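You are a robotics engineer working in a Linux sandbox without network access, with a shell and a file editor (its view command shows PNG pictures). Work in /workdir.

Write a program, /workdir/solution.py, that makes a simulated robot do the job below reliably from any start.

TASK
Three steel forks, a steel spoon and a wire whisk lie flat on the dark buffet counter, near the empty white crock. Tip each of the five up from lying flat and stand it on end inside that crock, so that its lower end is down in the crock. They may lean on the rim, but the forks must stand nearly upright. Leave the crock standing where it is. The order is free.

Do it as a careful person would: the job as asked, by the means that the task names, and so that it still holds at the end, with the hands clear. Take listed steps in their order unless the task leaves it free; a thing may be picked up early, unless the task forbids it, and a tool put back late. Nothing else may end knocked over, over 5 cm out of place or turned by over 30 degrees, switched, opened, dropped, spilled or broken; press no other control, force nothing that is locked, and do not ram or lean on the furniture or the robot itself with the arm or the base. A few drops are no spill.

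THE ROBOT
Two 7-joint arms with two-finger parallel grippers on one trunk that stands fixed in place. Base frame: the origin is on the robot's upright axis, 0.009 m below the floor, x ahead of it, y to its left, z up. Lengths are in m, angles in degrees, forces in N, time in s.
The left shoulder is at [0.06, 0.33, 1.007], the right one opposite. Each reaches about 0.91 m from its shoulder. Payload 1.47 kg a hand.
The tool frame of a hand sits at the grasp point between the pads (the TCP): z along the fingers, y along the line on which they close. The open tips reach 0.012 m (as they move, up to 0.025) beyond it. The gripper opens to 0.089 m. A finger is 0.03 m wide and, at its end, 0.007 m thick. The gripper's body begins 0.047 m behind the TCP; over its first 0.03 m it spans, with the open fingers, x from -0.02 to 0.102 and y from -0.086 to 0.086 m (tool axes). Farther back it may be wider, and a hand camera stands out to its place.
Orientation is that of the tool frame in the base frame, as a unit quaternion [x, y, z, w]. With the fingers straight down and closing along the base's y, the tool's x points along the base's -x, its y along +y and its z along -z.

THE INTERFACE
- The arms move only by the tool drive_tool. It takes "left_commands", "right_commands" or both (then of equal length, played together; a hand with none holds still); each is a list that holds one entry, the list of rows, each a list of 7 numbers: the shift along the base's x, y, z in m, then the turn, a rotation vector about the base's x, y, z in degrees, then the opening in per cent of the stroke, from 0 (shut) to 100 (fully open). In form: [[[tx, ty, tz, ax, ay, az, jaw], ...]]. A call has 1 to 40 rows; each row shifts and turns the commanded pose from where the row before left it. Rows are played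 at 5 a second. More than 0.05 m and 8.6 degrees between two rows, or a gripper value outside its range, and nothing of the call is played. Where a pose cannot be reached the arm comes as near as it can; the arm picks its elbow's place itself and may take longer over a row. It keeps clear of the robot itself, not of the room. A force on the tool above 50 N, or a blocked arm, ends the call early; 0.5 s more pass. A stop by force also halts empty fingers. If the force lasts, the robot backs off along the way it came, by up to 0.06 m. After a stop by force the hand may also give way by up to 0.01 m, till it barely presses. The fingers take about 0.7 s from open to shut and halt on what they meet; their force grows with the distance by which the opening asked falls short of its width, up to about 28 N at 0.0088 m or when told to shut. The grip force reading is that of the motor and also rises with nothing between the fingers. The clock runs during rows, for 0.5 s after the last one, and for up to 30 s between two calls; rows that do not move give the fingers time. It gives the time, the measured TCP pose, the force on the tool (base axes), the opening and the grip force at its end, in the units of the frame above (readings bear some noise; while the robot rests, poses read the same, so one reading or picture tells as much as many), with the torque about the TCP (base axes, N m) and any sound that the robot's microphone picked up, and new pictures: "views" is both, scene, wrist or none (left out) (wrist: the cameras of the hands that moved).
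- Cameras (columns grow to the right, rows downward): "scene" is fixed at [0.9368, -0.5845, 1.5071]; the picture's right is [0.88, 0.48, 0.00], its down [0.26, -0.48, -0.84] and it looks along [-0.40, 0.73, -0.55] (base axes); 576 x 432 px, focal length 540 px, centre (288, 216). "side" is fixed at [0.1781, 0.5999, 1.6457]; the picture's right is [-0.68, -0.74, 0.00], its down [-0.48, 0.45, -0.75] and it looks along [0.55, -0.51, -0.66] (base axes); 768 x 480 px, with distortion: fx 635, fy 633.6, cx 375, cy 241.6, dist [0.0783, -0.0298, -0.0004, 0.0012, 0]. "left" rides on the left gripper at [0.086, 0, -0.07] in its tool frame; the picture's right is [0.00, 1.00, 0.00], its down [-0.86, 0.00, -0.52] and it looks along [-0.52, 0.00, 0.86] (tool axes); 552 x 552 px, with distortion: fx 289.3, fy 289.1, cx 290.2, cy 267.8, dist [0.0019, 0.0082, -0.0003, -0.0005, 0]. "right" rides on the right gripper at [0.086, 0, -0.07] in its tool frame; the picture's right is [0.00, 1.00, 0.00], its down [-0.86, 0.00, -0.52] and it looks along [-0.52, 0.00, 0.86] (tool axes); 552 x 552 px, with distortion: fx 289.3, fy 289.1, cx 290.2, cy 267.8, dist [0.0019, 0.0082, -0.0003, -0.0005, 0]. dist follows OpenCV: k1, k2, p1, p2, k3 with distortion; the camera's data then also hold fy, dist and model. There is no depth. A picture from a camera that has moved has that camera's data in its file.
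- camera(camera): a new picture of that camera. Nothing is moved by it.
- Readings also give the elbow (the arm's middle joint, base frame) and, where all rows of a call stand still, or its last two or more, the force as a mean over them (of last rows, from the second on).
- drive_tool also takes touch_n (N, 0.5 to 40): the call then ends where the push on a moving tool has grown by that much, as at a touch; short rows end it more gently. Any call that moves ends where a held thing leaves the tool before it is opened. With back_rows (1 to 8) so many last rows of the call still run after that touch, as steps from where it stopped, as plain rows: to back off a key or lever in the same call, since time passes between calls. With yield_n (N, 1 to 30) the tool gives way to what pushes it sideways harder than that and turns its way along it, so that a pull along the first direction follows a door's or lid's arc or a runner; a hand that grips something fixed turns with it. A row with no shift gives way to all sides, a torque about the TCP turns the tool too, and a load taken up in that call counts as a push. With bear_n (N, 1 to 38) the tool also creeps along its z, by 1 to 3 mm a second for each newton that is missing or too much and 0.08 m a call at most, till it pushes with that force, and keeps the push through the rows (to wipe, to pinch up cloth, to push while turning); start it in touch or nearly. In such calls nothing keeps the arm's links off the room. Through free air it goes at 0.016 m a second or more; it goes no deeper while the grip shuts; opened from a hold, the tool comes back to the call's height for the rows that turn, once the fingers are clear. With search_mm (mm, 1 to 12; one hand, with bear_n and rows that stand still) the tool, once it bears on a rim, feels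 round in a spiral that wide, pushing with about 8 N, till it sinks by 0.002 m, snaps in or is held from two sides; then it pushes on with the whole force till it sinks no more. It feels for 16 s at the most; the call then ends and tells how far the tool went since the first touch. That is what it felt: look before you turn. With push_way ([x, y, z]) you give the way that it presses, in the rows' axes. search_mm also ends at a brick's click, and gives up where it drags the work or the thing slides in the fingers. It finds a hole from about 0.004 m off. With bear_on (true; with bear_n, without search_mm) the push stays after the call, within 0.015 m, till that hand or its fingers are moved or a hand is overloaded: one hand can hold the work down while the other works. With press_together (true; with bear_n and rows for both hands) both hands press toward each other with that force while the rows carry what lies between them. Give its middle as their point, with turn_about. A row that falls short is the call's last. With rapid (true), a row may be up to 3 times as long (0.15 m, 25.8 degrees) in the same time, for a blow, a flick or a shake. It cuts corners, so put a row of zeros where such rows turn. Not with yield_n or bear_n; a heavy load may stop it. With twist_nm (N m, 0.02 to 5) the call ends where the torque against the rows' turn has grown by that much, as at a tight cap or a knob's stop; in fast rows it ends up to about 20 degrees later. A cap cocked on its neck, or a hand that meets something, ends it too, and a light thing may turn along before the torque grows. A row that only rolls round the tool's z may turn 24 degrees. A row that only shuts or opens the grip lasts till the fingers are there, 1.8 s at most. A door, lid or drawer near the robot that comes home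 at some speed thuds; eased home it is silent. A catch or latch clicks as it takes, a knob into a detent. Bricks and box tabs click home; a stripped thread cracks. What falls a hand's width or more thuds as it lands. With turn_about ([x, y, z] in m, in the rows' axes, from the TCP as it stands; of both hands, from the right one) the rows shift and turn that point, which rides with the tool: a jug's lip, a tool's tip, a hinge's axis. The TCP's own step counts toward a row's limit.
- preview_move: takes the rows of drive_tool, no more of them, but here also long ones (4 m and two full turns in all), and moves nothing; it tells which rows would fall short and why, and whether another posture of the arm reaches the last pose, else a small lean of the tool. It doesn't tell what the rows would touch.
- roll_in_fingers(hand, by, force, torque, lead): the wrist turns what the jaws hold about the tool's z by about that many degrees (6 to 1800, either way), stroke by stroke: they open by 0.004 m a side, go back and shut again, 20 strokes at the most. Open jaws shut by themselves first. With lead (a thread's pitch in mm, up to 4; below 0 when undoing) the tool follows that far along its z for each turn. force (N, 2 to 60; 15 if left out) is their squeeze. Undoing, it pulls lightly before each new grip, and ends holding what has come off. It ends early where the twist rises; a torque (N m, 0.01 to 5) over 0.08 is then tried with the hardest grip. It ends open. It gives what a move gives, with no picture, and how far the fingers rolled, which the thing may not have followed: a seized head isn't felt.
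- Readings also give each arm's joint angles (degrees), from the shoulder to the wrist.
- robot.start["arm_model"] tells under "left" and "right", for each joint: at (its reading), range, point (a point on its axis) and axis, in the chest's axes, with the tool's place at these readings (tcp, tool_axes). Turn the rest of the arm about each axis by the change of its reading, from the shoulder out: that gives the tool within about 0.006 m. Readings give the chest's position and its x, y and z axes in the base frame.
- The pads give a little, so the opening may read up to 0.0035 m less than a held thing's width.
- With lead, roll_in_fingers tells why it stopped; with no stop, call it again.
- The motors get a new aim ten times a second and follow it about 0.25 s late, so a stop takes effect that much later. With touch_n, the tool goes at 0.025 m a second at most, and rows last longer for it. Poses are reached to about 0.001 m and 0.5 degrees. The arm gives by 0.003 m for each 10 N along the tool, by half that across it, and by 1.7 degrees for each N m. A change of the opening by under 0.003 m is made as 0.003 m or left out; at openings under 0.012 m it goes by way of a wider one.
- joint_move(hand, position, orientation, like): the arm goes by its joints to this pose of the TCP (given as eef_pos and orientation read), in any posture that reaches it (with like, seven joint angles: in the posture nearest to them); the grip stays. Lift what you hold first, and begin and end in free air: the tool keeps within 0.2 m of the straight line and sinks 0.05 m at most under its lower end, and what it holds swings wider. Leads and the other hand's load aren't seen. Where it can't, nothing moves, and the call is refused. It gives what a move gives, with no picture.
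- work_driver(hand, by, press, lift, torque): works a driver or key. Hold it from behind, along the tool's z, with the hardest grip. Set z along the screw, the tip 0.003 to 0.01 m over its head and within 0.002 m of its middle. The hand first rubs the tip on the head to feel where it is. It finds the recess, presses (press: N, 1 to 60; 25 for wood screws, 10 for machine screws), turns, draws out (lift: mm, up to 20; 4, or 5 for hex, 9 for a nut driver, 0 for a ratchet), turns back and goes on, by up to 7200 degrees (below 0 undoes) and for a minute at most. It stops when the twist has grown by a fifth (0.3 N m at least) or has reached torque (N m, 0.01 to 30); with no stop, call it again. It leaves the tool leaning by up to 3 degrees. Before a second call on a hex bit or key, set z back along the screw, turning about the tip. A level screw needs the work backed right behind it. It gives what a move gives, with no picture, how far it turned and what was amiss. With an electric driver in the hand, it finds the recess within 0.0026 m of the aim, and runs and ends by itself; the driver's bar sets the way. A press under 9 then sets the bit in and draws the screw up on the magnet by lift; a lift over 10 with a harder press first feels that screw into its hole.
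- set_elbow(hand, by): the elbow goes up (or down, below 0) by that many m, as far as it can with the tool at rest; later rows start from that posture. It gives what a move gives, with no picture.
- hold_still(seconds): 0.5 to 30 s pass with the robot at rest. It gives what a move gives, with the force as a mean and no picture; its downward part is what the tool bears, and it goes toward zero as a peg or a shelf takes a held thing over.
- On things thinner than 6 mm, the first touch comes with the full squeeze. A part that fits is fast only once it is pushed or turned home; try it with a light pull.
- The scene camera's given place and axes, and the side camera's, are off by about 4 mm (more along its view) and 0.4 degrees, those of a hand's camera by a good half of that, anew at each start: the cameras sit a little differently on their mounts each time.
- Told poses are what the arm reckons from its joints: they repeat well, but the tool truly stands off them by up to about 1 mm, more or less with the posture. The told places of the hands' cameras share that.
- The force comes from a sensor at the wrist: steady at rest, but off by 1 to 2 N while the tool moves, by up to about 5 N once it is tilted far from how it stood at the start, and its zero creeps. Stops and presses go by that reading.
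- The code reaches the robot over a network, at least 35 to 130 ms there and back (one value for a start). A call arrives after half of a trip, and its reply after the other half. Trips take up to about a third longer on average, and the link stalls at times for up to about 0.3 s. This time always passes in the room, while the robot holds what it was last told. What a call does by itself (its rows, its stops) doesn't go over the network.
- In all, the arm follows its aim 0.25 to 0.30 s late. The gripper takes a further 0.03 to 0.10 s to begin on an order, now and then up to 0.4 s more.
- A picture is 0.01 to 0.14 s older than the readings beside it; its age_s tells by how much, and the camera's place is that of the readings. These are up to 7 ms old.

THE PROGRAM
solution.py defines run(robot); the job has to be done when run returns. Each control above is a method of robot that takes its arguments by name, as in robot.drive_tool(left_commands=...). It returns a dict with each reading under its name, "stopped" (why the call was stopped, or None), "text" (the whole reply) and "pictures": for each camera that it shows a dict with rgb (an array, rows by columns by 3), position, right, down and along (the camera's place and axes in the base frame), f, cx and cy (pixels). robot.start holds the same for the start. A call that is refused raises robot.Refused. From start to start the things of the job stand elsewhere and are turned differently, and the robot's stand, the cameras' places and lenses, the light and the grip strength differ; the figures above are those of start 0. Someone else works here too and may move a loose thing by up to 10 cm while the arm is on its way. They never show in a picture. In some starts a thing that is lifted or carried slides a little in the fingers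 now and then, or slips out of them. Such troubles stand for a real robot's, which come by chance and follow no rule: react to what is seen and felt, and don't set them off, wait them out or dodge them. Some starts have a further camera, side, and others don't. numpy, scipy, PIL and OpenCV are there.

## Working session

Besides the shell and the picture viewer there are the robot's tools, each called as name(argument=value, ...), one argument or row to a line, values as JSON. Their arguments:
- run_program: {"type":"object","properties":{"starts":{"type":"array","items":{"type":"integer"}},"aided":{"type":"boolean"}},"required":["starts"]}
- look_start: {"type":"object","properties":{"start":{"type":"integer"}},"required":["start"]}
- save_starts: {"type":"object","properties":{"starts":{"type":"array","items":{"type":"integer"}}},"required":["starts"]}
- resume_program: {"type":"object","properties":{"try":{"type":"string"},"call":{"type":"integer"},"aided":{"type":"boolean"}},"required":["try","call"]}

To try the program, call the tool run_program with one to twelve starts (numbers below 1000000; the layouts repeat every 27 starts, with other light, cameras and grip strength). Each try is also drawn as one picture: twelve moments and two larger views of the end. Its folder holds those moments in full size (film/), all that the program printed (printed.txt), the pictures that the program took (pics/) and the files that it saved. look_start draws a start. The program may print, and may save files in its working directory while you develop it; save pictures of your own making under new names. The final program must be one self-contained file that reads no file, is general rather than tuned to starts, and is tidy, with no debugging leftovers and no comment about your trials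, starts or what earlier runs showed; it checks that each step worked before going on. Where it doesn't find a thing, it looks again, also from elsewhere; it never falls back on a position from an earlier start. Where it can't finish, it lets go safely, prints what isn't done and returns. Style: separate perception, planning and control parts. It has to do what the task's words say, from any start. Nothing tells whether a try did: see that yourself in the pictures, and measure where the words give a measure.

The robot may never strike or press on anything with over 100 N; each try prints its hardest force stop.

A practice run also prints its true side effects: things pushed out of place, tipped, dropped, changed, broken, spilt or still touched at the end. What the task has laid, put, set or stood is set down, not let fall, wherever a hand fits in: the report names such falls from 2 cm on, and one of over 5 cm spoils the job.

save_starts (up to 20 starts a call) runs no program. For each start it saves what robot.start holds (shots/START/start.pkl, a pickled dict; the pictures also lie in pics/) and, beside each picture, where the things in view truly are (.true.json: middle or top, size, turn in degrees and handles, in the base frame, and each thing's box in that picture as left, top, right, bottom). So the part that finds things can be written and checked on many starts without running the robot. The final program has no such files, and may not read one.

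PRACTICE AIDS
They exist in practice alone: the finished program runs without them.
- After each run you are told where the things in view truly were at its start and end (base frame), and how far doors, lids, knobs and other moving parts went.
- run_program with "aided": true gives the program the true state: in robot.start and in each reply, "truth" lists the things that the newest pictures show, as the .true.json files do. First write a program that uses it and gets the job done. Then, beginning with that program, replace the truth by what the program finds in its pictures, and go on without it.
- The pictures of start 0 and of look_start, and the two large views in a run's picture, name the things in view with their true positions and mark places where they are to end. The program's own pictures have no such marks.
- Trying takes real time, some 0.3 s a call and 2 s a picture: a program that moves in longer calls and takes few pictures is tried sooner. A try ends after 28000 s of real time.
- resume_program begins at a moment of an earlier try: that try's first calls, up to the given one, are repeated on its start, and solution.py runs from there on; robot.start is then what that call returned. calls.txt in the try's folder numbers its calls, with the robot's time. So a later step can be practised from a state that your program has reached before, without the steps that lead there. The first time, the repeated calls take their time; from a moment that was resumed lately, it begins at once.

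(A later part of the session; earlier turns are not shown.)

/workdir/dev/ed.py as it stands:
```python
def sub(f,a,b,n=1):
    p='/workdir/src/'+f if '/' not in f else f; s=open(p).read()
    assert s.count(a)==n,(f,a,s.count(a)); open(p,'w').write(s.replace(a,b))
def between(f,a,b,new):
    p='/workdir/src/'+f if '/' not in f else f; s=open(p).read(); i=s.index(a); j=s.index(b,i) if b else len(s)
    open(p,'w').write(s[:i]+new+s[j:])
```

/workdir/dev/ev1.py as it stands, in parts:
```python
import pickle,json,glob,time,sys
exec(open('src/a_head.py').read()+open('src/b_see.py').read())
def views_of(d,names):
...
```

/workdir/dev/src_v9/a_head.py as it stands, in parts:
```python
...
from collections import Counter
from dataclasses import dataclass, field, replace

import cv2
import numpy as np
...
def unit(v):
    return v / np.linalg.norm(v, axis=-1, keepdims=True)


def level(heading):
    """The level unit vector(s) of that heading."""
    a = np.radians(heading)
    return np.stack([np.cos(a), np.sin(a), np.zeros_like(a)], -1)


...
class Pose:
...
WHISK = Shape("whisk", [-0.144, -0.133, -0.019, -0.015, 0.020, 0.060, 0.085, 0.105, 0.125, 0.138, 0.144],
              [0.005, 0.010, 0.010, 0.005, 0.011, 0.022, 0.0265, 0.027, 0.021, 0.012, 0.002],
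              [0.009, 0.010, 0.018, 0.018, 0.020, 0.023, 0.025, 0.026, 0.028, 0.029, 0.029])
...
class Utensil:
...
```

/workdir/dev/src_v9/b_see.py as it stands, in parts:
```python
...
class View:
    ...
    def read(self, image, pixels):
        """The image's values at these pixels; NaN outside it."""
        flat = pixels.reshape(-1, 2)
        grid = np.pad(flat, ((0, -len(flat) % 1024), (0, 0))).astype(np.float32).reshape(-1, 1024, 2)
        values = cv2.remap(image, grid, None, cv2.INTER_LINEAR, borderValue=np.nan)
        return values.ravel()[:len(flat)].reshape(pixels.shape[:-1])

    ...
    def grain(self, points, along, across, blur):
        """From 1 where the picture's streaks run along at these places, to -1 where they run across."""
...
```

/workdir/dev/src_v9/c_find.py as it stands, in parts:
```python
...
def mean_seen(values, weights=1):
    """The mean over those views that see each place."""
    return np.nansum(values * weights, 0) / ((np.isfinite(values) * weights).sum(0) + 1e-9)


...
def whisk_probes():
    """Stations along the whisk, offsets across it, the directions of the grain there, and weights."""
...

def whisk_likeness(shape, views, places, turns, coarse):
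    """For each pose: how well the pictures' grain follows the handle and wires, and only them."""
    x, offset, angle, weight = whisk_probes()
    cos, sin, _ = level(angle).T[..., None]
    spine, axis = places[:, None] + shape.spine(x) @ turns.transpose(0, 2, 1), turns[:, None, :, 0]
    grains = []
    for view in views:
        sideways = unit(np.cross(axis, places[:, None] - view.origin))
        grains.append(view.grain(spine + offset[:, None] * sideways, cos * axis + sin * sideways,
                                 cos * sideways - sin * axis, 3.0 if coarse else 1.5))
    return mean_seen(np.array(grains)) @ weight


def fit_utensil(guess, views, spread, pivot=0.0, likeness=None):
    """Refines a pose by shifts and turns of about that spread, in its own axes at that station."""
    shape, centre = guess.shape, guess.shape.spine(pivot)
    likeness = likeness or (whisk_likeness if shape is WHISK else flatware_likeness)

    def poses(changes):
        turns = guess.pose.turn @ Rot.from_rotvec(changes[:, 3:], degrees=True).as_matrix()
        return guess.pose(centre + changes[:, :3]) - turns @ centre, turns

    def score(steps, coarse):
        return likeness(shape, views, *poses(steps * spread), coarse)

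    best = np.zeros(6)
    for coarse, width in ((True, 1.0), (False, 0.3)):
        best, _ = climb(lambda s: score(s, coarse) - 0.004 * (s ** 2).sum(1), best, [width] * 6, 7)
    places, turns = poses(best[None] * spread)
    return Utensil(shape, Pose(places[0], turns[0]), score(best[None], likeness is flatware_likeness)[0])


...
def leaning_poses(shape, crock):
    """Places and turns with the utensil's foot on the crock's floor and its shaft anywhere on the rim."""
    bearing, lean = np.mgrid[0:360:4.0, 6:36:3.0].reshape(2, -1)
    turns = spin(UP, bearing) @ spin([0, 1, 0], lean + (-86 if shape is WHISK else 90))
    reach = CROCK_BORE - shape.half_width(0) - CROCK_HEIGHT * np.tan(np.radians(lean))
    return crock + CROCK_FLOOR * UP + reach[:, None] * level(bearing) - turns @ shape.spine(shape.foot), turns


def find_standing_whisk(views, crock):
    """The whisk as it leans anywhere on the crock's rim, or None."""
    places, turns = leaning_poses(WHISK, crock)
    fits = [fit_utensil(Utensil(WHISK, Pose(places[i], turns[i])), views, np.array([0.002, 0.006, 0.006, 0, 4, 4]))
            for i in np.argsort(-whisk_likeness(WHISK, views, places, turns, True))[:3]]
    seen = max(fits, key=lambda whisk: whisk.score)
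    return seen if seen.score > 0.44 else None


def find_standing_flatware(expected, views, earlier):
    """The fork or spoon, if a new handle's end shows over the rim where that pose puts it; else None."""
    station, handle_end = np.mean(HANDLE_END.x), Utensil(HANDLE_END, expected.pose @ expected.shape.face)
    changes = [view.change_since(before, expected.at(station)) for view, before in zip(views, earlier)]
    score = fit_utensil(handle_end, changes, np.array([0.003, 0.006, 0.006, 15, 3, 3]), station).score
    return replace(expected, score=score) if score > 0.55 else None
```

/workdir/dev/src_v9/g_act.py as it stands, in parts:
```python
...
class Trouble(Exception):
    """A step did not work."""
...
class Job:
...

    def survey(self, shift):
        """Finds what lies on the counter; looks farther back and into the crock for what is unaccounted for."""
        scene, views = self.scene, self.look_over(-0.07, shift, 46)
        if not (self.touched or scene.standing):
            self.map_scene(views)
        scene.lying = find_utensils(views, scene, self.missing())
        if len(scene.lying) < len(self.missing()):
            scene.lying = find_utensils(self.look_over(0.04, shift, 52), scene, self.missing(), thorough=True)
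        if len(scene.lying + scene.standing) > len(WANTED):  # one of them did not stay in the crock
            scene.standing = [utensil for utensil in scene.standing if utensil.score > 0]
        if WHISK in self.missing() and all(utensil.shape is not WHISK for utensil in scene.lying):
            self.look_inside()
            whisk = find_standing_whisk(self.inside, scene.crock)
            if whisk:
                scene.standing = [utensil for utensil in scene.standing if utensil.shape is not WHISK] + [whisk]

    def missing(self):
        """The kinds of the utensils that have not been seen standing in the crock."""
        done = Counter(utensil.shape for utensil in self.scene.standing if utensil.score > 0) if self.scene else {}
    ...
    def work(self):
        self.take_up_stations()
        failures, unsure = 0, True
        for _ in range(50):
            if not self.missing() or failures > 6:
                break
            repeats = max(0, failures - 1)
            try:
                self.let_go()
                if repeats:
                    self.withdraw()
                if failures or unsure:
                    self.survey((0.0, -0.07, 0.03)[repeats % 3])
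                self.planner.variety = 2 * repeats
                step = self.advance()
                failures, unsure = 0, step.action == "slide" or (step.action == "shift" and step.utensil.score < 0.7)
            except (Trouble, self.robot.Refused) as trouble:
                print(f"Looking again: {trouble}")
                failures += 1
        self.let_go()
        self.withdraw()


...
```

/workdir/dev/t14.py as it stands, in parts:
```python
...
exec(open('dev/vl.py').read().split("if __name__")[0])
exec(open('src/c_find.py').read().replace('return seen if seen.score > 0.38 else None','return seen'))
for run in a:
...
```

```bash
cd /workdir && diff -rq src dev/src_v9; python3 - <<'E'
exec(open('/workdir/dev/ed.py').read())
import inspect
print(open('/workdir/dev/ed.py').read())
E
```

```text
def sub(f,a,b,n=1):
    p='/workdir/src/'+f if '/' not in f else f; s=open(p).read()
    assert s.count(a)==n,(f,a,s.count(a)); open(p,'w').write(s.replace(a,b))
def between(f,a,b,new):
    p='/workdir/src/'+f if '/' not in f else f; s=open(p).read(); i=s.index(a); j=s.index(b,i) if b else len(s)
    open(p,'w').write(s[:i]+new+s[j:])
```

```bash
cd /workdir && python3 - <<'E'
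exec(open('/workdir/dev/ed.py').read())
between('c_find.py','def whisk_likeness','def fit_utensil','''def whisk_likeness(shape, views, places, turns, coarse, bias=0):
    """For each pose: how well the pictures' grain follows the handle and wires, and only them.

    With a bias, views that see the whisk end on count less than those from the side.
    """
    x, offset, angle, weight = whisk_probes()
    cos, sin, _ = level(angle).T[..., None]
    spine, axis = places[:, None] + shape.spine(x) @ turns.transpose(0, 2, 1), turns[:, None, :, 0]
    normals = np.array([np.cross(axis, unit(places[:, None] - view.origin)) for view in views])
    grains = [view.grain(spine + offset[:, None] * sideways, cos * axis + sin * sideways,
                         cos * sideways - sin * axis, 3.0 if coarse else 1.5)
              for view, sideways in zip(views, unit(normals))]
    return mean_seen(np.array(grains), np.linalg.norm(normals, axis=-1) ** bias) @ weight


''')
between('c_find.py','def find_standing_whisk','def find_standing_flatware','''def find_standing_whisk(views, crock):
    """The whisk as it leans anywhere on the crock's rim, or None."""
    places, turns = leaning_poses(WHISK, crock)
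    likeness, spread = partial(whisk_likeness, bias=4), np.array([0.002, 0.006, 0.006, 0, 4, 4])
    fits = [fit_utensil(Utensil(WHISK, Pose(places[i], turns[i])), views, spread, likeness=likeness)
            for i in np.argsort(-likeness(WHISK, views, places, turns, True))[:3]]
    seen = max(fits, key=lambda whisk: whisk.score)
    return seen if seen.score > 0.44 else None


''')
sub('a_head.py','from dataclasses import dataclass, field, replace\n','from dataclasses import dataclass, field, replace\nfrom functools import partial\n')
sub('g_act.py','''    def survey(self, shift):
        """Finds what lies on the counter; looks farther back and into the crock for what is unaccounted for."""
''','''    def survey(self, repeats):
        """Finds what lies on the counter; looks farther back and into the crock for what is unaccounted for."""
        shift = (0.0, -0.07, 0.03)[repeats % 3]
''')
sub('g_act.py','''if utensil.shape is not WHISK] + [whisk]
''','''if utensil.shape is not WHISK] + [whisk]
            elif repeats < 2:
                raise Trouble("the whisk was not found")
''')
sub('g_act.py','self.survey((0.0, -0.07, 0.03)[repeats % 3])','self.survey(repeats)')
E
cp -r src dev/src_v10; dev/b.sh final; grep -n 'truth\|pickle\|open(\|_T\b\|_D\b' solution.py; awk 'length>120' solution.py | wc -l; cat src/b_see.py src/e_kin.py; tail -20 solution.py
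```

```text
1543 solution.py
0
# ======================================================================================
# Perception
# ======================================================================================

class View:
    """One picture with its camera. Steel and white glaze are bright in its darkest colour."""

    def __init__(self, picture, tool=None, opening=None):
        self.origin = np.array(picture["position"], float)
        self.axes = np.array([picture[k] for k in ("right", "down", "along")], float)
        self.focal = np.array([picture["f"], picture.get("fy", picture["f"])])
        self.centre = np.array([picture["cx"], picture["cy"]]) - 0.5
        self.dist = picture.get("dist", np.zeros(5))
        rgb = picture["rgb"].astype(np.float32)
        darkest = rgb.min(2)
        white = rgb[darkest >= np.percentile(darkest, 95)].mean(0)
        self.shine, self.grey = (rgb / white).min(2), (rgb / white).mean(2)
        self.clear = np.ones(darkest.shape, np.uint8)
        if tool is not None:
            self.hide_gripper(tool, opening)
        self.blurred, self.streaks = {}, {}

    def project(self, points):
        local = (points - self.origin) @ self.axes.T
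        x, y = np.clip(np.moveaxis(local[..., :2] / np.maximum(local[..., 2:], 1e-4), -1, 0), -1.3, 1.3)
        k1, k2, p1, p2, k3 = self.dist
        r = x * x + y * y
        gain = 1 + r * (k1 + r * (k2 + r * k3))
        bent = [x * gain + 2 * p1 * x * y + p2 * (r + 2 * x * x),
                y * gain + 2 * p2 * x * y + p1 * (r + 2 * y * y)]
        return np.stack(bent, -1) * self.focal + self.centre

    def hide(self, points):
        """Leaves the outline round these points out of all later readings."""
        cv2.fillConvexPoly(self.clear, cv2.convexHull(self.project(points).round().astype(np.int32)), 0)
        self.blurred, self.streaks = {}, {}

    def hide_gripper(self, tool, opening):
        pad, tip = opening / 2, 0.026 - 1.6 * opening ** 2
        finger = [(pad, tip), (pad + 0.009, tip), (pad + 0.014, tip - 0.02), (pad + 0.014, -0.03), (pad, -0.03)]
        knuckle = [(pad, tip - 0.045), (pad + 0.017, tip - 0.045), (0.055 + pad / 2, -0.056), (pad, -0.06)]
        for side, part in itertools.product((-1, 1), (finger, knuckle)):
            self.hide(tool([(x, side * y, z) for x in (-0.016, 0.016) for y, z in part]))
        self.clear[int(self.project(tool([0.022, 0, -0.039]))[1]):] = 0

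    def change_since(self, earlier, place):
        """This view with only what is new round that place shining."""
        corners = place + 0.05 * np.array([[-1, -1], [-1, 1], [1, 1], [1, -1]]) @ self.axes[:2]
        warp = cv2.getPerspectiveTransform(np.float32(earlier.project(corners)), np.float32(self.project(corners)))
        before = cv2.warpPerspective(earlier.shine, warp, self.shine.shape[::-1])
        change = copy.copy(self)
        change.shine = 3 * np.abs(self.shine - self.shine.clip(cv2.erode(before, None), cv2.dilate(before, None)))
        change.blurred = {}
        return change

    def read(self, image, pixels):
        """The image's values at these pixels; NaN outside it."""
        flat = pixels.reshape(-1, 2)
        grid = np.pad(flat, ((0, -len(flat) % 1024), (0, 0))).astype(np.float32).reshape(-1, 1024, 2)
        values = cv2.remap(image, grid, None, cv2.INTER_LINEAR, borderValue=np.nan)
        return values.ravel()[:len(flat)].reshape(pixels.shape[:-1])

    def brightness(self, points, blur=0.7):
        """The shine at these places in the room; NaN where they are not seen."""
        if blur not in self.blurred:
            self.blurred[blur] = np.where(self.clear, cv2.GaussianBlur(self.shine, (0, 0), blur), np.nan)
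        return self.read(self.blurred[blur], self.project(points))

    def grain(self, points, along, across, blur):
        """From 1 where the picture's streaks run along at these places, to -1 where they run across."""
        if blur not in self.streaks:
            rows, columns = np.gradient(np.log(cv2.GaussianBlur(self.grey, (0, 0), 0.7) + 0.05))
            self.streaks[blur] = [np.where(self.clear, cv2.GaussianBlur(product, (0, 0), blur), np.nan)
                                  for product in (columns * columns, columns * rows, rows * rows)]
        pixels = self.project(points)
        xx, xy, yy = (self.read(image, pixels) for image in self.streaks[blur])
        changes = []
        for way in (along, across):
            x, y = np.moveaxis(self.project(points + 0.001 * way) - pixels, -1, 0)
            changes.append((xx + 2e-4) * x * x + 2 * xy * x * y + (yy + 2e-4) * y * y + 1e-12)
        return (changes[1] - changes[0]) / (changes[1] + changes[0])


def climb(score, guess, spread, rounds=10, count=160):
    """Cross-entropy search for the parameters of highest score; gives them and their score."""
    random = np.random.default_rng(0)
    best = mean = np.array(guess, float)
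    cover = np.diag(np.square(spread))
    for _ in range(rounds):
        trials = np.vstack([best, random.multivariate_normal(mean, cover, count)])
        scores = score(trials)
        elite = trials[np.argsort(-scores)[:count // 8]]
        best, mean, cover = elite[0], elite.mean(0), 0.25 * cover + 0.75 * np.cov(elite.T)
    return best, scores.max()


def crock_contrast(view, bases, gap, count):
    """For each place of the crock's base: how well its white outline shows in the view."""
    away = heading_of(bases - view.origin)[:, None]
    spread = np.linalg.norm((bases - view.origin)[:, :2], axis=1)[:, None]
    flank = 90 + np.degrees(np.arcsin(np.minimum(1, CROCK_RADIUS / spread)))
    rim, foot, sides = np.linspace(-1, 1, 2 * count), np.linspace(1.3, 2.2, count), np.repeat([1, -1], count)
    height = np.concatenate([np.ones(2 * count), np.full(count, 0.02), np.tile(np.linspace(0.2, 0.9, count), 2)])
    outward = level(away + flank * np.concatenate([rim, foot, sides]))
    points = bases[:, None] + CROCK_RADIUS * outward + CROCK_HEIGHT * height[:, None] * UP
    arcs = slice(0, 3 * count)
    outward[:, arcs] = unit(np.cross(points[:, arcs] - view.origin, np.cross(UP, outward[:, arcs])))
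    step = view.brightness(points - gap * outward) - view.brightness(points + gap * outward)
    return np.nan_to_num(np.tanh(step / 0.4)).mean(1)


def find_crock(views):
    """Searches the space before the robot; gives the middle of the crock's base, or None."""
    bases = np.mgrid[0.4:1.1:0.01, -0.9:0.9:0.01, 0.76:0.95:0.015].reshape(3, -1).T
    ring = np.vstack([0.03 * level(np.arange(0, 360, 60)) + z * UP for z in (0.03, 0.07, 0.11)])
    bases = bases[sum(v.brightness(bases + 0.07 * UP, 2.0) > 0.4 for v in views) >= 2]
    if not len(bases):
        return None

    def shown(bases, gap):
        return np.array([crock_contrast(v, bases, gap, 5) * (v.brightness(bases[:, None] + ring) > 0.35).mean(1)
                         for v in views])

    guess = bases[np.argmax(shown(bases, 0.012).sum(0))]
    base, _ = climb(lambda b: shown(b, 0.008).sum(0), guess, [0.008] * 3)
    return base if shown(base[None], 0.008).max() > 0.5 else None


def fit_crock(views, base, rise=1e-6):
    """Refines the crock's place, its height within about that rise; gives it and how well it shows."""
    for gap, spread in ((0.005, [0.01, 0.01, rise]), (0.0015, [0.003, 0.003, rise / 2])):
        base, score = climb(lambda b: sum(crock_contrast(v, b, gap, 15) for v in views), base, spread)
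    return base, score / len(views)


def crock_shift(view, base):
    """How far the crock has been moved from where this camera saw it before."""
    near = base + np.mgrid[-0.12:0.12:0.006, -0.12:0.12:0.006, 0:1].reshape(3, -1).T
    place, score = fit_crock([view], near[crock_contrast(view, near, 0.005, 5).argmax()])
    clearer = score > max(0.33, crock_contrast(view, base[None], 0.0015, 15)[0] + 0.1)
    return place - base if clearer and np.linalg.norm(place - base) > 0.003 else np.zeros(3)

# ======================================================================================
# Planning
# ======================================================================================

class Kinematics:
    """Forward and inverse kinematics of one arm, for many postures at once (radians)."""

    def __init__(self, start, side):
        model = start["arm_model"][side]
        chest, axes = np.array(start["chest position"]), np.array(start["chest axes"])
        self.at = np.radians(model["at"])
        low, high = np.array(model["range"]).T
        self.low = np.radians(np.maximum(low + 10, [-180, -180, -180, 30, -115, -52, -180]))
        self.high = np.radians(np.minimum(high - 10, [180, 180, 180, 180, 115, 180, 180]))
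        self.points = chest + np.array(model["point"]) @ axes
        self.axes = np.array(model["axis"]) @ axes
        self.axes /= np.linalg.norm(self.axes, axis=1, keepdims=True)
        self.tcp = chest + np.array(model["tcp"]) @ axes
        self.tool = Rot.from_matrix((np.array(model["tool_axes"]) @ axes).T).as_matrix()
        self.shoulder = self.points[0]
        self.cross = np.array([np.cross(np.eye(3), a) for a in self.axes])

    def forward(self, q):
        """TCP places, tool axes, joint places and joint axes for the postures q (n x 7)."""
        turn, shift = np.tile(np.eye(3), (len(q), 1, 1)), np.zeros((len(q), 3))
        points, axes = [], []
        for point, axis, k, angle in zip(self.points, self.axes, self.cross, (q - self.at).T):
            points.append(turn @ point + shift)
            axes.append(turn @ axis)
            angle = angle[:, None, None]
            turn = turn @ (np.eye(3) + np.sin(angle) * k + (1 - np.cos(angle)) * (k @ k))
            shift = points[-1] - turn @ point
        return turn @ self.tcp + shift, turn @ self.tool, np.stack(points, 1), np.stack(axes, 1)

    def tools(self, q):
        return [Pose(*tool) for tool in zip(*self.forward(np.array(q))[:2])]

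    def forearms(self, q):
        """For each posture: the arm from the elbow to the wrist, as rows of x, y, z and radius."""
        return [np.column_stack([np.linspace(joints[3], joints[5], 5), [0.065] * 5]) for joints in self.forward(q)[2]]

    def descend(self, q, place, turn, steps, relax=0.0, lever=0.25):
        """Damped least squares toward a pose; relax draws the elbow up, lever weighs the turn."""
        for step in range(steps + 1):
            tcp, tool, points, axes = self.forward(q)
            twist = Rot.from_matrix(turn @ tool.transpose(0, 2, 1)).as_rotvec()
            error = np.hstack([place - tcp, lever * twist])
            if step == steps:
                return q, np.linalg.norm(error, axis=1)
            jac = np.concatenate([np.cross(axes, tcp[:, None] - points), lever * axes], 2)
            wish = -relax * (step < steps - 6) * self.strain_slope(q)
            rest = error - np.einsum("nji,nj->ni", jac, wish)
            normal = jac.transpose(0, 2, 1) @ jac + 2e-4 * np.eye(6)
            change = wish + (jac @ np.linalg.solve(normal, rest[..., None]))[..., 0]
            change /= np.maximum(1, np.abs(change).max(1, keepdims=True) / 0.4)
            q = np.clip(q + change, self.low, self.high)

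    EASE = np.array([0.0, 0.0, 0.6, 0.0, 0.25, 0.0, 0.0])

    def overshoot(self, q):
        return q - np.clip(q, self.low + 0.3, self.high - 0.3)

    def strain(self, q):
        return (self.EASE * q**2 + 4 * self.overshoot(q)**2).sum(-1)

    def strain_slope(self, q):
        return self.EASE * q + 4 * self.overshoot(q)

    def postures(self, place, turn):
        """Postures that reach the pose, the easiest first."""
        d = place - self.shoulder
        heading = np.arctan2(d[1], d[0]) * np.sign(self.axes[0][2])
        seeds = np.array([[heading, 0.3, 0, 1.8, q5, 0.5, q7] for q5 in (-1, 0, 1) for q7 in (-2.2, 0, 2.2)])
        q, error = self.descend(seeds, place, turn, 40, 0.3)
        q = q[error < 5e-4]
        return q[np.argsort(self.strain(q))]

                self.planner.variety = 2 * repeats
                step = self.advance()
                failures, unsure = 0, step.action == "slide" or (step.action == "shift" and step.utensil.score < 0.7)
            except (Trouble, self.robot.Refused) as trouble:
                print(f"Looking again: {trouble}")
                failures += 1
        self.let_go()
        self.withdraw()


def run(robot):
    job = Job(robot)
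    try:
        job.work()
    except (Trouble, robot.Refused) as trouble:
        print(f"Stopped: {trouble}")
    for shape in job.missing():
        print(f"Not done: a {shape.name} is not known to stand in the crock")
    if not job.missing():
        print("All five stand in the crock")
```

run_program(
  starts=[1134,1135,1136,1137,1138,1139,1140,1141,1142,1143,1144,1145],
)

```text
start 1134: the program ran to its end; ended at 433 s after 214 calls; force stops 0; side effects: none; picture: runs/051_start1134/film.png
truly, at the start (base frame, m): fork middle [0.743, -0.01, 0.866], turned -2.0 degrees; fork middle [0.702, 0.076, 0.866], turned -3.0 degrees; fork middle [0.706, 0.146, 0.866], turned -3.0 degrees; spoon middle [0.725, -0.112, 0.866], turned 20.0 degrees; cutlery crock middle [0.882, 0.067, 0.927], turned -3.0 degrees; whisk middle [0.762, 0.301, 0.886], turned -149.0 degrees
truly, at the end (base frame, m): fork middle [0.839, 0.076, 0.949], turned -18.0 degrees; fork middle [0.859, 0.101, 0.948], turned -49.0 degrees; fork middle [0.853, 0.037, 0.949], turned -7.0 degrees; spoon middle [0.9, 0.035, 0.947], turned 136.0 degrees; cutlery crock middle [0.882, 0.067, 0.927], turned -3.0 degrees; whisk middle [0.913, 0.096, 1.008], turned 32.0 degrees; serving tongs middle [0.639, -0.365, 0.902], turned -89.0 degrees; bread loaf middle [0.743, -0.288, 0.923], turned -90.0 degrees; bread loaf middle [0.733, -0.464, 0.923], turned -90.0 degrees; bread board middle [0.688, -0.374, 0.873], turned -89.0 degrees; butter portion middle [0.956, -0.587, 1.206], turned -94.0 degrees
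truly, parts that move: milk jug lid turns from 0 (shut) to 85 (open) degrees: -0 at the start, -0 to -0 on the way, -0 at the end; chafing dish heat dial turns from 0 (shut) to 120 (open) degrees: 0 at the start, 0 to 0 on the way, 0 at the end; cereal-side toaster cancel button slides from 0 (shut) to 2 (open) mm: -0 at the start, -0 to -0 on the way, -0 at the end; cereal-side toaster browning dial turns from 0 (shut) to 250 (open) degrees: 100 at the start, 100 to 100 on the way, 100 at the end; granola dispenser knob turns from 0 (shut) to 360 (open) degrees: -0 at the start, -0 to -0 on the way, -0 at the end; oat rings dispenser knob turns from 0 (shut) to 360 (open) degrees: -0 at the start, -0 to -0 on the way, -0 at the end; cereal cabinet drawer slides from 0 (shut) to 400 (open) mm: 0 at the start, 0 to 0 on the way, 0 at the end; corn flakes dispenser knob turns from 0 (shut) to 360 (open) degrees: -0 at the start, -0 to -0 on the way, -0 at the end
All five stand in the crock

start 1135: the program ran to its end; ended at 467 s after 229 calls; force stops 0; side effects: none; picture: runs/051_start1135/film.png
truly, at the start (base frame, m): fork middle [0.669, 0.014, 0.855], turned 178.0 degrees; fork middle [0.649, 0.102, 0.855], turned -3.0 degrees; fork middle [0.643, 0.17, 0.855], turned -26.0 degrees; spoon middle [0.67, -0.075, 0.855], turned 4.0 degrees; cutlery crock middle [0.829, 0.093, 0.916], turned -3.0 degrees; whisk middle [0.711, 0.313, 0.875], turned -168.0 degrees; serving tongs middle [0.586, -0.34, 0.892], turned -89.0 degrees
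truly, at the end (base frame, m): fork middle [0.787, 0.104, 0.938], turned -18.0 degrees; fork middle [0.796, 0.065, 0.938], turned 33.0 degrees; fork middle [0.817, 0.134, 0.938], turned -69.0 degrees; spoon middle [0.845, 0.06, 0.936], turned 119.0 degrees; cutlery crock middle [0.829, 0.093, 0.916], turned -3.0 degrees; whisk middle [0.86, 0.115, 0.999], turned 21.0 degrees; serving tongs middle [0.586, -0.34, 0.892], turned -89.0 degrees; bread loaf middle [0.69, -0.263, 0.913], turned -90.0 degrees; bread loaf middle [0.681, -0.438, 0.913], turned -90.0 degrees; bread board middle [0.636, -0.348, 0.863], turned -89.0 degrees
truly, parts that move: milk jug lid turns from 0 (shut) to 85 (open) degrees: -0 at the start, -0 to -0 on the way, -0 at the end; cereal-side toaster cancel button slides from 0 (shut) to 2 (open) mm: -0 at the start, -0 to -0 on the way, -0 at the end; cereal-side toaster browning dial turns from 0 (shut) to 250 (open) degrees: 100 at the start, 100 to 100 on the way, 100 at the end; granola dispenser knob turns from 0 (shut) to 360 (open) degrees: -0 at the start, -0 to -0 on the way, -0 at the end; oat rings dispenser knob turns from 0 (shut) to 360 (open) degrees: -0 at the start, -0 to -0 on the way, -0 at the end; cereal cabinet drawer slides from 0 (shut) to 400 (open) mm: 0 at the start, 0 to 0 on the way, 0 at the end; corn flakes dispenser knob turns from 0 (shut) to 360 (open) degrees: -0 at the start, -0 to -0 on the way, -0 at the end; cereal-side toaster lever slides from 0 (shut) to 76 (open) mm: -0 at the start, -0 to -0 on the way, -0 at the end
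Looking again: the fork is no longer where it was
All five stand in the crock

start 1136: the program ran to its end; ended at 554 s after 265 calls; force stops 0; side effects: none; picture: runs/051_start1136/film.png
truly, at the start (base frame, m): fork middle [0.636, 0.09, 0.862], turned -3.0 degrees; fork middle [0.64, 0.16, 0.862], turned -3.0 degrees; fork middle [0.658, 0.259, 0.862], turned -133.0 degrees; spoon middle [0.706, -0.004, 0.862], turned 5.0 degrees; cutlery crock middle [0.82, 0.15, 0.923], turned -3.0 degrees; whisk middle [0.712, 0.406, 0.882], turned -17.0 degrees; serving tongs middle [0.575, -0.281, 0.898], turned -89.0 degrees; bread loaf middle [0.679, -0.205, 0.919], turned -90.0 degrees
truly, at the end (base frame, m): fork middle [0.796, 0.117, 0.945], turned 8.0 degrees; fork middle [0.779, 0.152, 0.944], turned -2.0 degrees; fork middle [0.787, 0.12, 0.945], turned 40.0 degrees; spoon middle [0.826, 0.112, 0.943], turned 126.0 degrees; cutlery crock middle [0.819, 0.149, 0.923], turned -2.0 degrees; whisk middle [0.817, 0.186, 0.984], turned 101.0 degrees; serving tongs middle [0.575, -0.281, 0.898], turned -89.0 degrees; bread loaf middle [0.669, -0.381, 0.919], turned -90.0 degrees; bread loaf middle [0.679, -0.205, 0.919], turned -90.0 degrees; bread board middle [0.624, -0.29, 0.869], turned -89.0 degrees
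truly, parts that move: milk jug lid turns from 0 (shut) to 85 (open) degrees: -0 at the start, -0 to -0 on the way, -0 at the end; cereal-side toaster cancel button slides from 0 (shut) to 2 (open) mm: -0 at the start, -0 to -0 on the way, -0 at the end; cereal-side toaster browning dial turns from 0 (shut) to 250 (open) degrees: 100 at the start, 100 to 100 on the way, 100 at the end; oat rings dispenser knob turns from 0 (shut) to 360 (open) degrees: -0 at the start, -0 to -0 on the way, -0 at the end; granola dispenser knob turns from 0 (shut) to 360 (open) degrees: -0 at the start, -0 to -0 on the way, -0 at the end; corn flakes dispenser knob turns from 0 (shut) to 360 (open) degrees: -0 at the start, -0 to -0 on the way, -0 at the end; cereal cabinet drawer slides from 0 (shut) to 400 (open) mm: 0 at the start, 0 to 0 on the way, 0 at the end; cereal-side toaster lever slides from 0 (shut) to 76 (open) mm: -0 at the start, -0 to -0 on the way, -0 at the end
Looking again: stopped in row 16 (left hand): the arm was blocked (forearm on something outside); the commanded pose is now the measured one
Looking again: stopped in row 17 (left hand): the arm was blocked (forearm on something outside); the commanded pose is now the measured one
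All five stand in the crock

start 1137: the program ran to its end; ended at 466 s after 233 calls; force stops 0; side effects: none; picture: runs/051_start1137/film.png
truly, at the start (base frame, m): fork middle [0.606, 0.072, 0.854], turned -1.0 degrees; crock top [0.78, 0.127, 0.854], turned 7.0 degrees; fork middle [0.619, 0.174, 0.854], turned -2.0 degrees; fork middle [0.669, 0.272, 0.854], turned 11.0 degrees; spoon middle [0.672, -0.001, 0.855], turned 4.0 degrees; cutlery crock middle [0.78, 0.127, 0.915], turned 7.0 degrees; whisk middle [0.674, 0.343, 0.874], turned -2.0 degrees; serving tongs middle [0.567, -0.269, 0.891], turned -88.0 degrees; bread loaf middle [0.669, -0.189, 0.912], turned -89.0 degrees
truly, at the end (base frame, m): fork middle [0.77, 0.168, 0.937], turned -67.0 degrees; fork middle [0.74, 0.138, 0.937], turned -16.0 degrees; fork middle [0.748, 0.098, 0.937], turned 33.0 degrees; spoon middle [0.8, 0.093, 0.935], turned 110.0 degrees; cutlery crock middle [0.78, 0.127, 0.915], turned 7.0 degrees; whisk middle [0.813, 0.148, 0.998], turned 14.0 degrees; serving tongs middle [0.567, -0.269, 0.891], turned -88.0 degrees; bread loaf middle [0.664, -0.365, 0.912], turned -89.0 degrees; bread loaf middle [0.669, -0.189, 0.912], turned -89.0 degrees; bread board middle [0.617, -0.276, 0.862], turned -88.0 degrees
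truly, parts that move: milk jug lid turns from 0 (shut) to 85 (open) degrees: -0 at the start, -0 to -0 on the way, -0 at the end; cereal-side toaster cancel button slides from 0 (shut) to 2 (open) mm: -0 at the start, -0 to -0 on the way, -0 at the end; cereal-side toaster browning dial turns from 0 (shut) to 250 (open) degrees: 100 at the start, 100 to 100 on the way, 100 at the end; granola dispenser knob turns from 0 (shut) to 360 (open) degrees: -0 at the start, -0 to -0 on the way, -0 at the end; oat rings dispenser knob turns from 0 (shut) to 360 (open) degrees: -0 at the start, -0 to -0 on the way, -0 at the end; cereal cabinet drawer slides from 0 (shut) to 400 (open) mm: 0 at the start, 0 to 0 on the way, 0 at the end; corn flakes dispenser knob turns from 0 (shut) to 360 (open) degrees: -0 at the start, -0 to -0 on the way, -0 at the end; cereal-side toaster lever slides from 0 (shut) to 76 (open) mm: -0 at the start, -0 to -0 on the way, -0 at the end
Looking again: the spoon is no longer where it was
All five stand in the crock

start 1138: the program ran to its end; ended at 490 s after 242 calls; force stops 0; side effects: none; picture: runs/051_start1138/film.png
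truly, at the start (base frame, m): fork middle [0.553, -0.325, 0.866], turned 38.0 degrees; fork middle [0.651, -0.214, 0.866], turned -39.0 degrees; fork middle [0.695, -0.16, 0.866], turned -39.0 degrees; spoon middle [0.647, -0.417, 0.867], turned 146.0 degrees; cutlery crock middle [0.791, -0.328, 0.927], turned -39.0 degrees; whisk middle [0.807, -0.125, 0.886], turned -48.0 degrees; serving tongs middle [0.341, -0.534, 0.903], turned -125.0 degrees
truly, at the end (base frame, m): fork middle [0.768, -0.292, 0.95], turned -51.0 degrees; fork middle [0.76, -0.355, 0.949], turned 17.0 degrees; fork middle [0.748, -0.325, 0.949], turned -10.0 degrees; spoon middle [0.818, -0.35, 0.946], turned 130.0 degrees; cutlery crock middle [0.791, -0.328, 0.927], turned -39.0 degrees; whisk middle [0.82, -0.291, 1.008], turned 30.0 degrees; bread loaf middle [0.47, -0.533, 0.924], turned -126.0 degrees; serving tongs middle [0.341, -0.534, 0.903], turned -125.0 degrees; apple middle [1.011, 0.286, 1.081], turned -65.0 degrees
truly, parts that move: chafing dish heat dial turns from 0 (shut) to 120 (open) degrees: 0 at the start, 0 to 0 on the way, 0 at the end; chafing dish lid turns from 0 (shut) to 68 (open) degrees: -0 at the start, -0 to -0 on the way, -0 at the end; milk jug lid turns from 0 (shut) to 85 (open) degrees: -0 at the start, -0 to -0 on the way, -0 at the end; cereal-side toaster cancel button slides from 0 (shut) to 2 (open) mm: -0 at the start, -0 to -0 on the way, -0 at the end; cereal-side toaster browning dial turns from 0 (shut) to 250 (open) degrees: 100 at the start, 100 to 100 on the way, 100 at the end; granola dispenser knob turns from 0 (shut) to 360 (open) degrees: -0 at the start, -0 to -0 on the way, -0 at the end; oat rings dispenser knob turns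 from 0 (shut) to 360 (open) degrees: -0 at the start, -0 to -0 on the way, -0 at the end; cereal cabinet drawer slides from 0 (shut) to 400 (open) mm: 0 at the start, 0 to 0 on the way, 0 at the end
Looking again: the fork is no longer where it was
All five stand in the crock

start 1139: the program ran to its end; ended at 465 s after 227 calls; force stops 0; side effects: none; picture: runs/051_start1139/film.png
truly, at the start (base frame, m): fork middle [0.622, 0.028, 0.861], turned -6.0 degrees; fork middle [0.629, 0.098, 0.861], turned -6.0 degrees; fork middle [0.728, 0.182, 0.861], turned 39.0 degrees; spoon middle [0.609, -0.086, 0.862], turned -42.0 degrees; cutlery crock middle [0.778, 0.034, 0.922], turned -5.0 degrees; whisk middle [0.727, 0.319, 0.881], turned 167.0 degrees
truly, at the end (base frame, m): fork middle [0.771, 0.076, 0.944], turned -77.0 degrees; fork middle [0.74, 0.049, 0.944], turned 30.0 degrees; fork middle [0.746, 0.01, 0.943], turned -5.0 degrees; spoon middle [0.793, -0.001, 0.942], turned 109.0 degrees; cutlery crock middle [0.778, 0.034, 0.922], turned -5.0 degrees; whisk middle [0.811, 0.046, 0.984], turned 29.0 degrees; serving tongs middle [0.543, -0.34, 0.898], turned -92.0 degrees; bread loaf middle [0.633, -0.443, 0.919], turned -93.0 degrees; bread loaf middle [0.651, -0.268, 0.919], turned -93.0 degrees; bread board middle [0.592, -0.351, 0.869], turned -92.0 degrees; butter portion middle [0.848, -0.578, 1.202], turned -97.0 degrees
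truly, parts that move: milk jug lid turns from 0 (shut) to 85 (open) degrees: -0 at the start, -0 to -0 on the way, -0 at the end; cereal-side toaster cancel button slides from 0 (shut) to 2 (open) mm: -0 at the start, -0 to -0 on the way, -0 at the end; cereal-side toaster browning dial turns from 0 (shut) to 250 (open) degrees: 100 at the start, 100 to 100 on the way, 100 at the end; granola dispenser knob turns from 0 (shut) to 360 (open) degrees: -0 at the start, -0 to -0 on the way, -0 at the end; oat rings dispenser knob turns from 0 (shut) to 360 (open) degrees: -0 at the start, -0 to -0 on the way, -0 at the end; cereal cabinet drawer slides from 0 (shut) to 400 (open) mm: 0 at the start, 0 to 0 on the way, 0 at the end; corn flakes dispenser knob turns from 0 (shut) to 360 (open) degrees: -0 at the start, -0 to -0 on the way, -0 at the end; cereal-side toaster lever slides from 0 (shut) to 76 (open) mm: -0 at the start, -0 to -0 on the way, -0 at the end
Looking again: the whisk is no longer where it was
All five stand in the crock

start 1140: the program ran to its end; ended at 467 s after 246 calls; force stops 0; side effects: none; picture: runs/051_start1140/film.png
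truly, at the start (base frame, m): fork middle [0.645, 0.095, 0.852], turned -4.0 degrees; fork middle [0.649, 0.165, 0.852], turned -4.0 degrees; fork middle [0.669, 0.237, 0.852], turned -8.0 degrees; spoon middle [0.636, 0.006, 0.852], turned -4.0 degrees; cutlery crock middle [0.811, 0.13, 0.913], turned 76.0 degrees; whisk middle [0.742, 0.358, 0.872], turned 151.0 degrees; serving tongs middle [0.581, -0.276, 0.888], turned -90.0 degrees; bread loaf middle [0.686, -0.2, 0.909], turned -91.0 degrees
truly, at the end (base frame, m): fork middle [0.797, 0.17, 0.935], turned -69.0 degrees; fork middle [0.782, 0.101, 0.934], turned 27.0 degrees; fork middle [0.773, 0.138, 0.934], turned -20.0 degrees; spoon middle [0.83, 0.097, 0.933], turned 126.0 degrees; cutlery crock middle [0.811, 0.13, 0.913], turned 76.0 degrees; whisk middle [0.842, 0.152, 0.996], turned 28.0 degrees; serving tongs middle [0.581, -0.276, 0.888], turned -90.0 degrees; bread loaf middle [0.674, -0.376, 0.909], turned -91.0 degrees; butter portion middle [0.895, -0.502, 1.192], turned -94.0 degrees; bread loaf middle [0.686, -0.2, 0.909], turned -91.0 degrees; bread board middle [0.63, -0.285, 0.859], turned -90.0 degrees
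truly, parts that move: milk jug lid turns from 0 (shut) to 85 (open) degrees: -0 at the start, -0 to -0 on the way, -0 at the end; cereal cabinet drawer slides from 0 (shut) to 400 (open) mm: 35.8 at the start, 35.8 to 35.8 on the way, 35.8 at the end; cereal-side toaster cancel button slides from 0 (shut) to 2 (open) mm: -0 at the start, -0 to -0 on the way, -0 at the end; cereal-side toaster browning dial turns from 0 (shut) to 250 (open) degrees: 100 at the start, 100 to 100 on the way, 100 at the end; granola dispenser knob turns from 0 (shut) to 360 (open) degrees: -0 at the start, -0 to -0 on the way, -0 at the end; oat rings dispenser knob turns from 0 (shut) to 360 (open) degrees: -0 at the start, -0 to -0 on the way, -0 at the end; corn flakes dispenser knob turns from 0 (shut) to 360 (open) degrees: -0 at the start, -0 to -0 on the way, -0 at the end; cereal-side toaster lever slides from 0 (shut) to 76 (open) mm: -0 at the start, -0 to -0 on the way, -0 at the end
Looking again: the spoon is no longer where it was
All five stand in the crock

start 1141: the program ran to its end; ended at 421 s after 223 calls; force stops 0; side effects: none; picture: runs/051_start1141/film.png
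truly, at the start (base frame, m): fork middle [0.647, 0.239, 0.848], turned -3.0 degrees; fork middle [0.614, 0.325, 0.848], turned 7.0 degrees; fork middle [0.606, 0.395, 0.848], turned 7.0 degrees; spoon middle [0.656, 0.121, 0.848], turned 23.0 degrees; cutlery crock middle [0.793, 0.347, 0.909], turned 7.0 degrees; whisk middle [0.644, 0.5, 0.868], turned 7.0 degrees; serving tongs middle [0.627, -0.12, 0.884], turned -79.0 degrees; bread loaf middle [0.717, -0.027, 0.905], turned -80.0 degrees
truly, at the end (base frame, m): fork middle [0.765, 0.378, 0.931], turned -48.0 degrees; fork middle [0.775, 0.308, 0.932], turned 54.0 degrees; fork middle [0.75, 0.343, 0.931], turned -22.0 degrees; spoon middle [0.82, 0.317, 0.929], turned 147.0 degrees; cutlery crock middle [0.793, 0.347, 0.909], turned 7.0 degrees; whisk middle [0.818, 0.377, 0.99], turned 36.0 degrees; butter portion middle [0.978, -0.285, 1.188], turned -84.0 degrees; bread loaf middle [0.737, -0.202, 0.905], turned -80.0 degrees; serving tongs middle [0.627, -0.12, 0.884], turned -79.0 degrees; bread loaf middle [0.717, -0.027, 0.905], turned -80.0 degrees; peanut butter portion middle [0.987, -0.345, 1.189], turned -82.0 degrees; bread board middle [0.677, -0.12, 0.855], turned -79.0 degrees; butter portion middle [1.039, -0.28, 1.188], turned -86.0 degrees; cream cheese portion middle [0.992, -0.405, 1.191], turned -84.0 degrees; butter portion middle [1.002, -0.282, 1.038], turned -86.0 degrees; peanut butter portion middle [1.046, -0.339, 1.189], turned -81.0 degrees
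truly, parts that move: milk jug lid turns from 0 (shut) to 85 (open) degrees: -0 at the start, -0 to -0 on the way, -0 at the end; cereal-side toaster cancel button slides from 0 (shut) to 2 (open) mm: -0 at the start, -0 to -0 on the way, -0 at the end; oat rings dispenser knob turns from 0 (shut) to 360 (open) degrees: -0 at the start, -0 to -0 on the way, -0 at the end; granola dispenser knob turns from 0 (shut) to 360 (open) degrees: -0 at the start, -0 to -0 on the way, -0 at the end; cereal cabinet drawer slides from 0 (shut) to 400 (open) mm: 0 at the start, 0 to 0 on the way, 0 at the end; corn flakes dispenser knob turns from 0 (shut) to 360 (open) degrees: -0 at the start, -0 to -0 on the way, -0 at the end; cereal-side toaster browning dial turns from 0 (shut) to 250 (open) degrees: 100 at the start, 100 to 100 on the way, 100 at the end; cereal-side toaster lever slides from 0 (shut) to 76 (open) mm: -0 at the start, -0 to -0 on the way, -0 at the end
All five stand in the crock

start 1142: the program ran to its end; ended at 442 s after 221 calls; force stops 0; side effects: none; picture: runs/051_start1142/film.png
truly, at the start (base frame, m): fork middle [0.532, -0.383, 0.859], turned 125.0 degrees; fork middle [0.577, -0.313, 0.859], turned -47.0 degrees; fork middle [0.718, -0.312, 0.859], turned -44.0 degrees; spoon middle [0.517, -0.505, 0.859], turned -44.0 degrees; cutlery crock middle [0.701, -0.444, 0.92], turned -47.0 degrees; whisk middle [0.79, -0.217, 0.879], turned -73.0 degrees
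truly, at the end (base frame, m): fork middle [0.68, -0.407, 0.942], turned -62.0 degrees; fork middle [0.674, -0.476, 0.942], turned 3.0 degrees; fork middle [0.658, -0.442, 0.942], turned -19.0 degrees; spoon middle [0.722, -0.473, 0.939], turned 138.0 degrees; cutlery crock middle [0.701, -0.444, 0.92], turned -47.0 degrees; whisk middle [0.738, -0.423, 1.001], turned -17.0 degrees; apple middle [1.001, 0.134, 1.073], turned -72.0 degrees
truly, parts that move: chafing dish lid turns from 0 (shut) to 68 (open) degrees: -0 at the start, -0 to -0 on the way, -0 at the end; chafing dish heat dial turns from 0 (shut) to 120 (open) degrees: 0 at the start, 0 to 0 on the way, 0 at the end; milk jug lid turns from 0 (shut) to 85 (open) degrees: -0 at the start, -0 to -0 on the way, -0 at the end; cereal-side toaster cancel button slides from 0 (shut) to 2 (open) mm: -0 at the start, -0 to -0 on the way, -0 at the end; cereal-side toaster browning dial turns from 0 (shut) to 250 (open) degrees: 100 at the start, 100 to 100 on the way, 100 at the end; granola dispenser knob turns from 0 (shut) to 360 (open) degrees: -0 at the start, -0 to -0 on the way, -0 at the end; oat rings dispenser knob turns from 0 (shut) to 360 (open) degrees: -0 at the start, -0 to -0 on the way, -0 at the end; cereal cabinet drawer slides from 0 (shut) to 400 (open) mm: 0 at the start, 0 to 0 on the way, 0 at the end
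All five stand in the crock

start 1143: the program ran to its end; ended at 449 s after 236 calls; force stops 0; side effects: none; picture: runs/051_start1143/film.png
truly, at the start (base frame, m): fork middle [0.623, 0.153, 0.849], turned 18.0 degrees; fork middle [0.618, 0.242, 0.849], turned 6.0 degrees; fork middle [0.611, 0.312, 0.849], turned 6.0 degrees; spoon middle [0.697, 0.038, 0.849], turned 4.0 degrees; cutlery crock middle [0.798, 0.261, 0.91], turned 6.0 degrees; whisk middle [0.651, 0.417, 0.869], turned 6.0 degrees
truly, at the end (base frame, m): fork middle [0.777, 0.297, 0.932], turned -55.0 degrees; fork middle [0.77, 0.228, 0.932], turned 45.0 degrees; fork middle [0.755, 0.265, 0.932], turned -5.0 degrees; spoon middle [0.822, 0.232, 0.93], turned 126.0 degrees; cutlery crock middle [0.798, 0.261, 0.91], turned 6.0 degrees; whisk middle [0.822, 0.294, 0.992], turned 41.0 degrees; serving tongs middle [0.624, -0.204, 0.885], turned -80.0 degrees; bread loaf middle [0.732, -0.287, 0.906], turned -81.0 degrees; bread loaf middle [0.715, -0.112, 0.906], turned -81.0 degrees; bread board middle [0.674, -0.204, 0.856], turned -80.0 degrees
truly, parts that move: milk jug lid turns from 0 (shut) to 85 (open) degrees: -0 at the start, -0 to -0 on the way, -0 at the end; cereal-side toaster cancel button slides from 0 (shut) to 2 (open) mm: -0 at the start, -0 to -0 on the way, -0 at the end; cereal-side toaster browning dial turns from 0 (shut) to 250 (open) degrees: 100 at the start, 100 to 100 on the way, 100 at the end; granola dispenser knob turns from 0 (shut) to 360 (open) degrees: -0 at the start, -0 to -0 on the way, -0 at the end; oat rings dispenser knob turns from 0 (shut) to 360 (open) degrees: -0 at the start, -0 to -0 on the way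, -0 at the end; cereal cabinet drawer slides from 0 (shut) to 400 (open) mm: 0 at the start, 0 to 0 on the way, 0 at the end; corn flakes dispenser knob turns from 0 (shut) to 360 (open) degrees: -0 at the start, -0 to -0 on the way, -0 at the end; cereal-side toaster lever slides from 0 (shut) to 76 (open) mm: -0 at the start, -0 to -0 on the way, -0 at the end
Looking again: the fork is no longer where it was
All five stand in the crock

start 1144: the program ran to its end; ended at 454 s after 221 calls; force stops 0; side effects: none; picture: runs/051_start1144/film.png
truly, at the start (base frame, m): fork middle [0.605, 0.049, 0.853], turned -17.0 degrees; fork middle [0.612, 0.137, 0.853], turned -4.0 degrees; fork middle [0.667, 0.231, 0.853], turned 178.0 degrees; spoon middle [0.642, -0.049, 0.853], turned 153.0 degrees; cutlery crock middle [0.777, 0.078, 0.914], turned -90.0 degrees; whisk middle [0.674, 0.345, 0.873], turned -166.0 degrees
truly, at the end (base frame, m): fork middle [0.767, 0.119, 0.936], turned -69.0 degrees; fork middle [0.745, 0.051, 0.936], turned 31.0 degrees; fork middle [0.736, 0.091, 0.936], turned -20.0 degrees; spoon middle [0.794, 0.044, 0.934], turned 125.0 degrees; cutlery crock middle [0.777, 0.078, 0.914], turned -90.0 degrees; whisk middle [0.814, 0.09, 0.996], turned 14.0 degrees; serving tongs middle [0.542, -0.304, 0.889], turned -90.0 degrees; bread loaf middle [0.635, -0.404, 0.91], turned -91.0 degrees; bread loaf middle [0.647, -0.228, 0.91], turned -91.0 degrees; bread board middle [0.591, -0.313, 0.86], turned -90.0 degrees
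truly, parts that move: milk jug lid turns from 0 (shut) to 85 (open) degrees: -0 at the start, -0 to -0 on the way, -0 at the end; cereal-side toaster cancel button slides from 0 (shut) to 2 (open) mm: -0 at the start, -0 to -0 on the way, -0 at the end; cereal-side toaster browning dial turns from 0 (shut) to 250 (open) degrees: 100 at the start, 100 to 100 on the way, 100 at the end; granola dispenser knob turns from 0 (shut) to 360 (open) degrees: -0 at the start, -0 to -0 on the way, -0 at the end; oat rings dispenser knob turns from 0 (shut) to 360 (open) degrees: -0 at the start, -0 to -0 on the way, -0 at the end; cereal cabinet drawer slides from 0 (shut) to 400 (open) mm: 0 at the start, 0 to 0 on the way, 0 at the end; corn flakes dispenser knob turns from 0 (shut) to 360 (open) degrees: -0 at the start, -0 to -0 on the way, -0 at the end; cereal-side toaster lever slides from 0 (shut) to 76 (open) mm: -0 at the start, -0 to -0 on the way, -0 at the end
All five stand in the crock

start 1145: the program ran to its end; ended at 420 s after 224 calls; force stops 0; side effects: none; picture: runs/051_start1145/film.png
truly, at the start (base frame, m): fork middle [0.673, 0.209, 0.859], turned -175.0 degrees; fork middle [0.603, 0.283, 0.859], turned 5.0 degrees; fork middle [0.597, 0.353, 0.859], turned 5.0 degrees; spoon middle [0.706, 0.103, 0.859], turned -6.0 degrees; cutlery crock middle [0.782, 0.297, 0.92], turned 5.0 degrees; whisk middle [0.632, 0.487, 0.879], turned -25.0 degrees
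truly, at the end (base frame, m): fork middle [0.76, 0.334, 0.942], turned -52.0 degrees; fork middle [0.758, 0.263, 0.942], turned 47.0 degrees; fork middle [0.74, 0.302, 0.942], turned -13.0 degrees; spoon middle [0.808, 0.271, 0.94], turned 132.0 degrees; cutlery crock middle [0.782, 0.297, 0.92], turned 5.0 degrees; whisk middle [0.81, 0.327, 1.003], turned 16.0 degrees; bread loaf middle [0.706, -0.249, 0.917], turned -82.0 degrees; serving tongs middle [0.599, -0.163, 0.896], turned -81.0 degrees; bread loaf middle [0.692, -0.073, 0.917], turned -82.0 degrees; bread board middle [0.649, -0.165, 0.867], turned -81.0 degrees; cereal-side toaster browning dial middle [0.815, -0.091, 0.891], turned to 100.0 degrees (shut 0.0, open 250.0)
truly, parts that move: cereal-side toaster browning dial turns from 0 (shut) to 250 (open) degrees: 100 at the start, 100 to 100 on the way, 100 at the end; milk jug lid turns from 0 (shut) to 85 (open) degrees: -0 at the start, -0 to -0 on the way, -0 at the end; cereal-side toaster cancel button slides from 0 (shut) to 2 (open) mm: -0 at the start, -0 to -0 on the way, -0 at the end; oat rings dispenser knob turns from 0 (shut) to 360 (open) degrees: -0 at the start, -0 to -0 on the way, -0 at the end; granola dispenser knob turns from 0 (shut) to 360 (open) degrees: -0 at the start, -0 to -0 on the way, -0 at the end; cereal cabinet drawer slides from 0 (shut) to 400 (open) mm: 0 at the start, 0 to 0 on the way, 0 at the end; corn flakes dispenser knob turns from 0 (shut) to 360 (open) degrees: -0 at the start, -0 to -0 on the way, -0 at the end; cereal-side toaster lever slides from 0 (shut) to 76 (open) mm: -0 at the start, -0 to -0 on the way, -0 at the end
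All five stand in the crock
```

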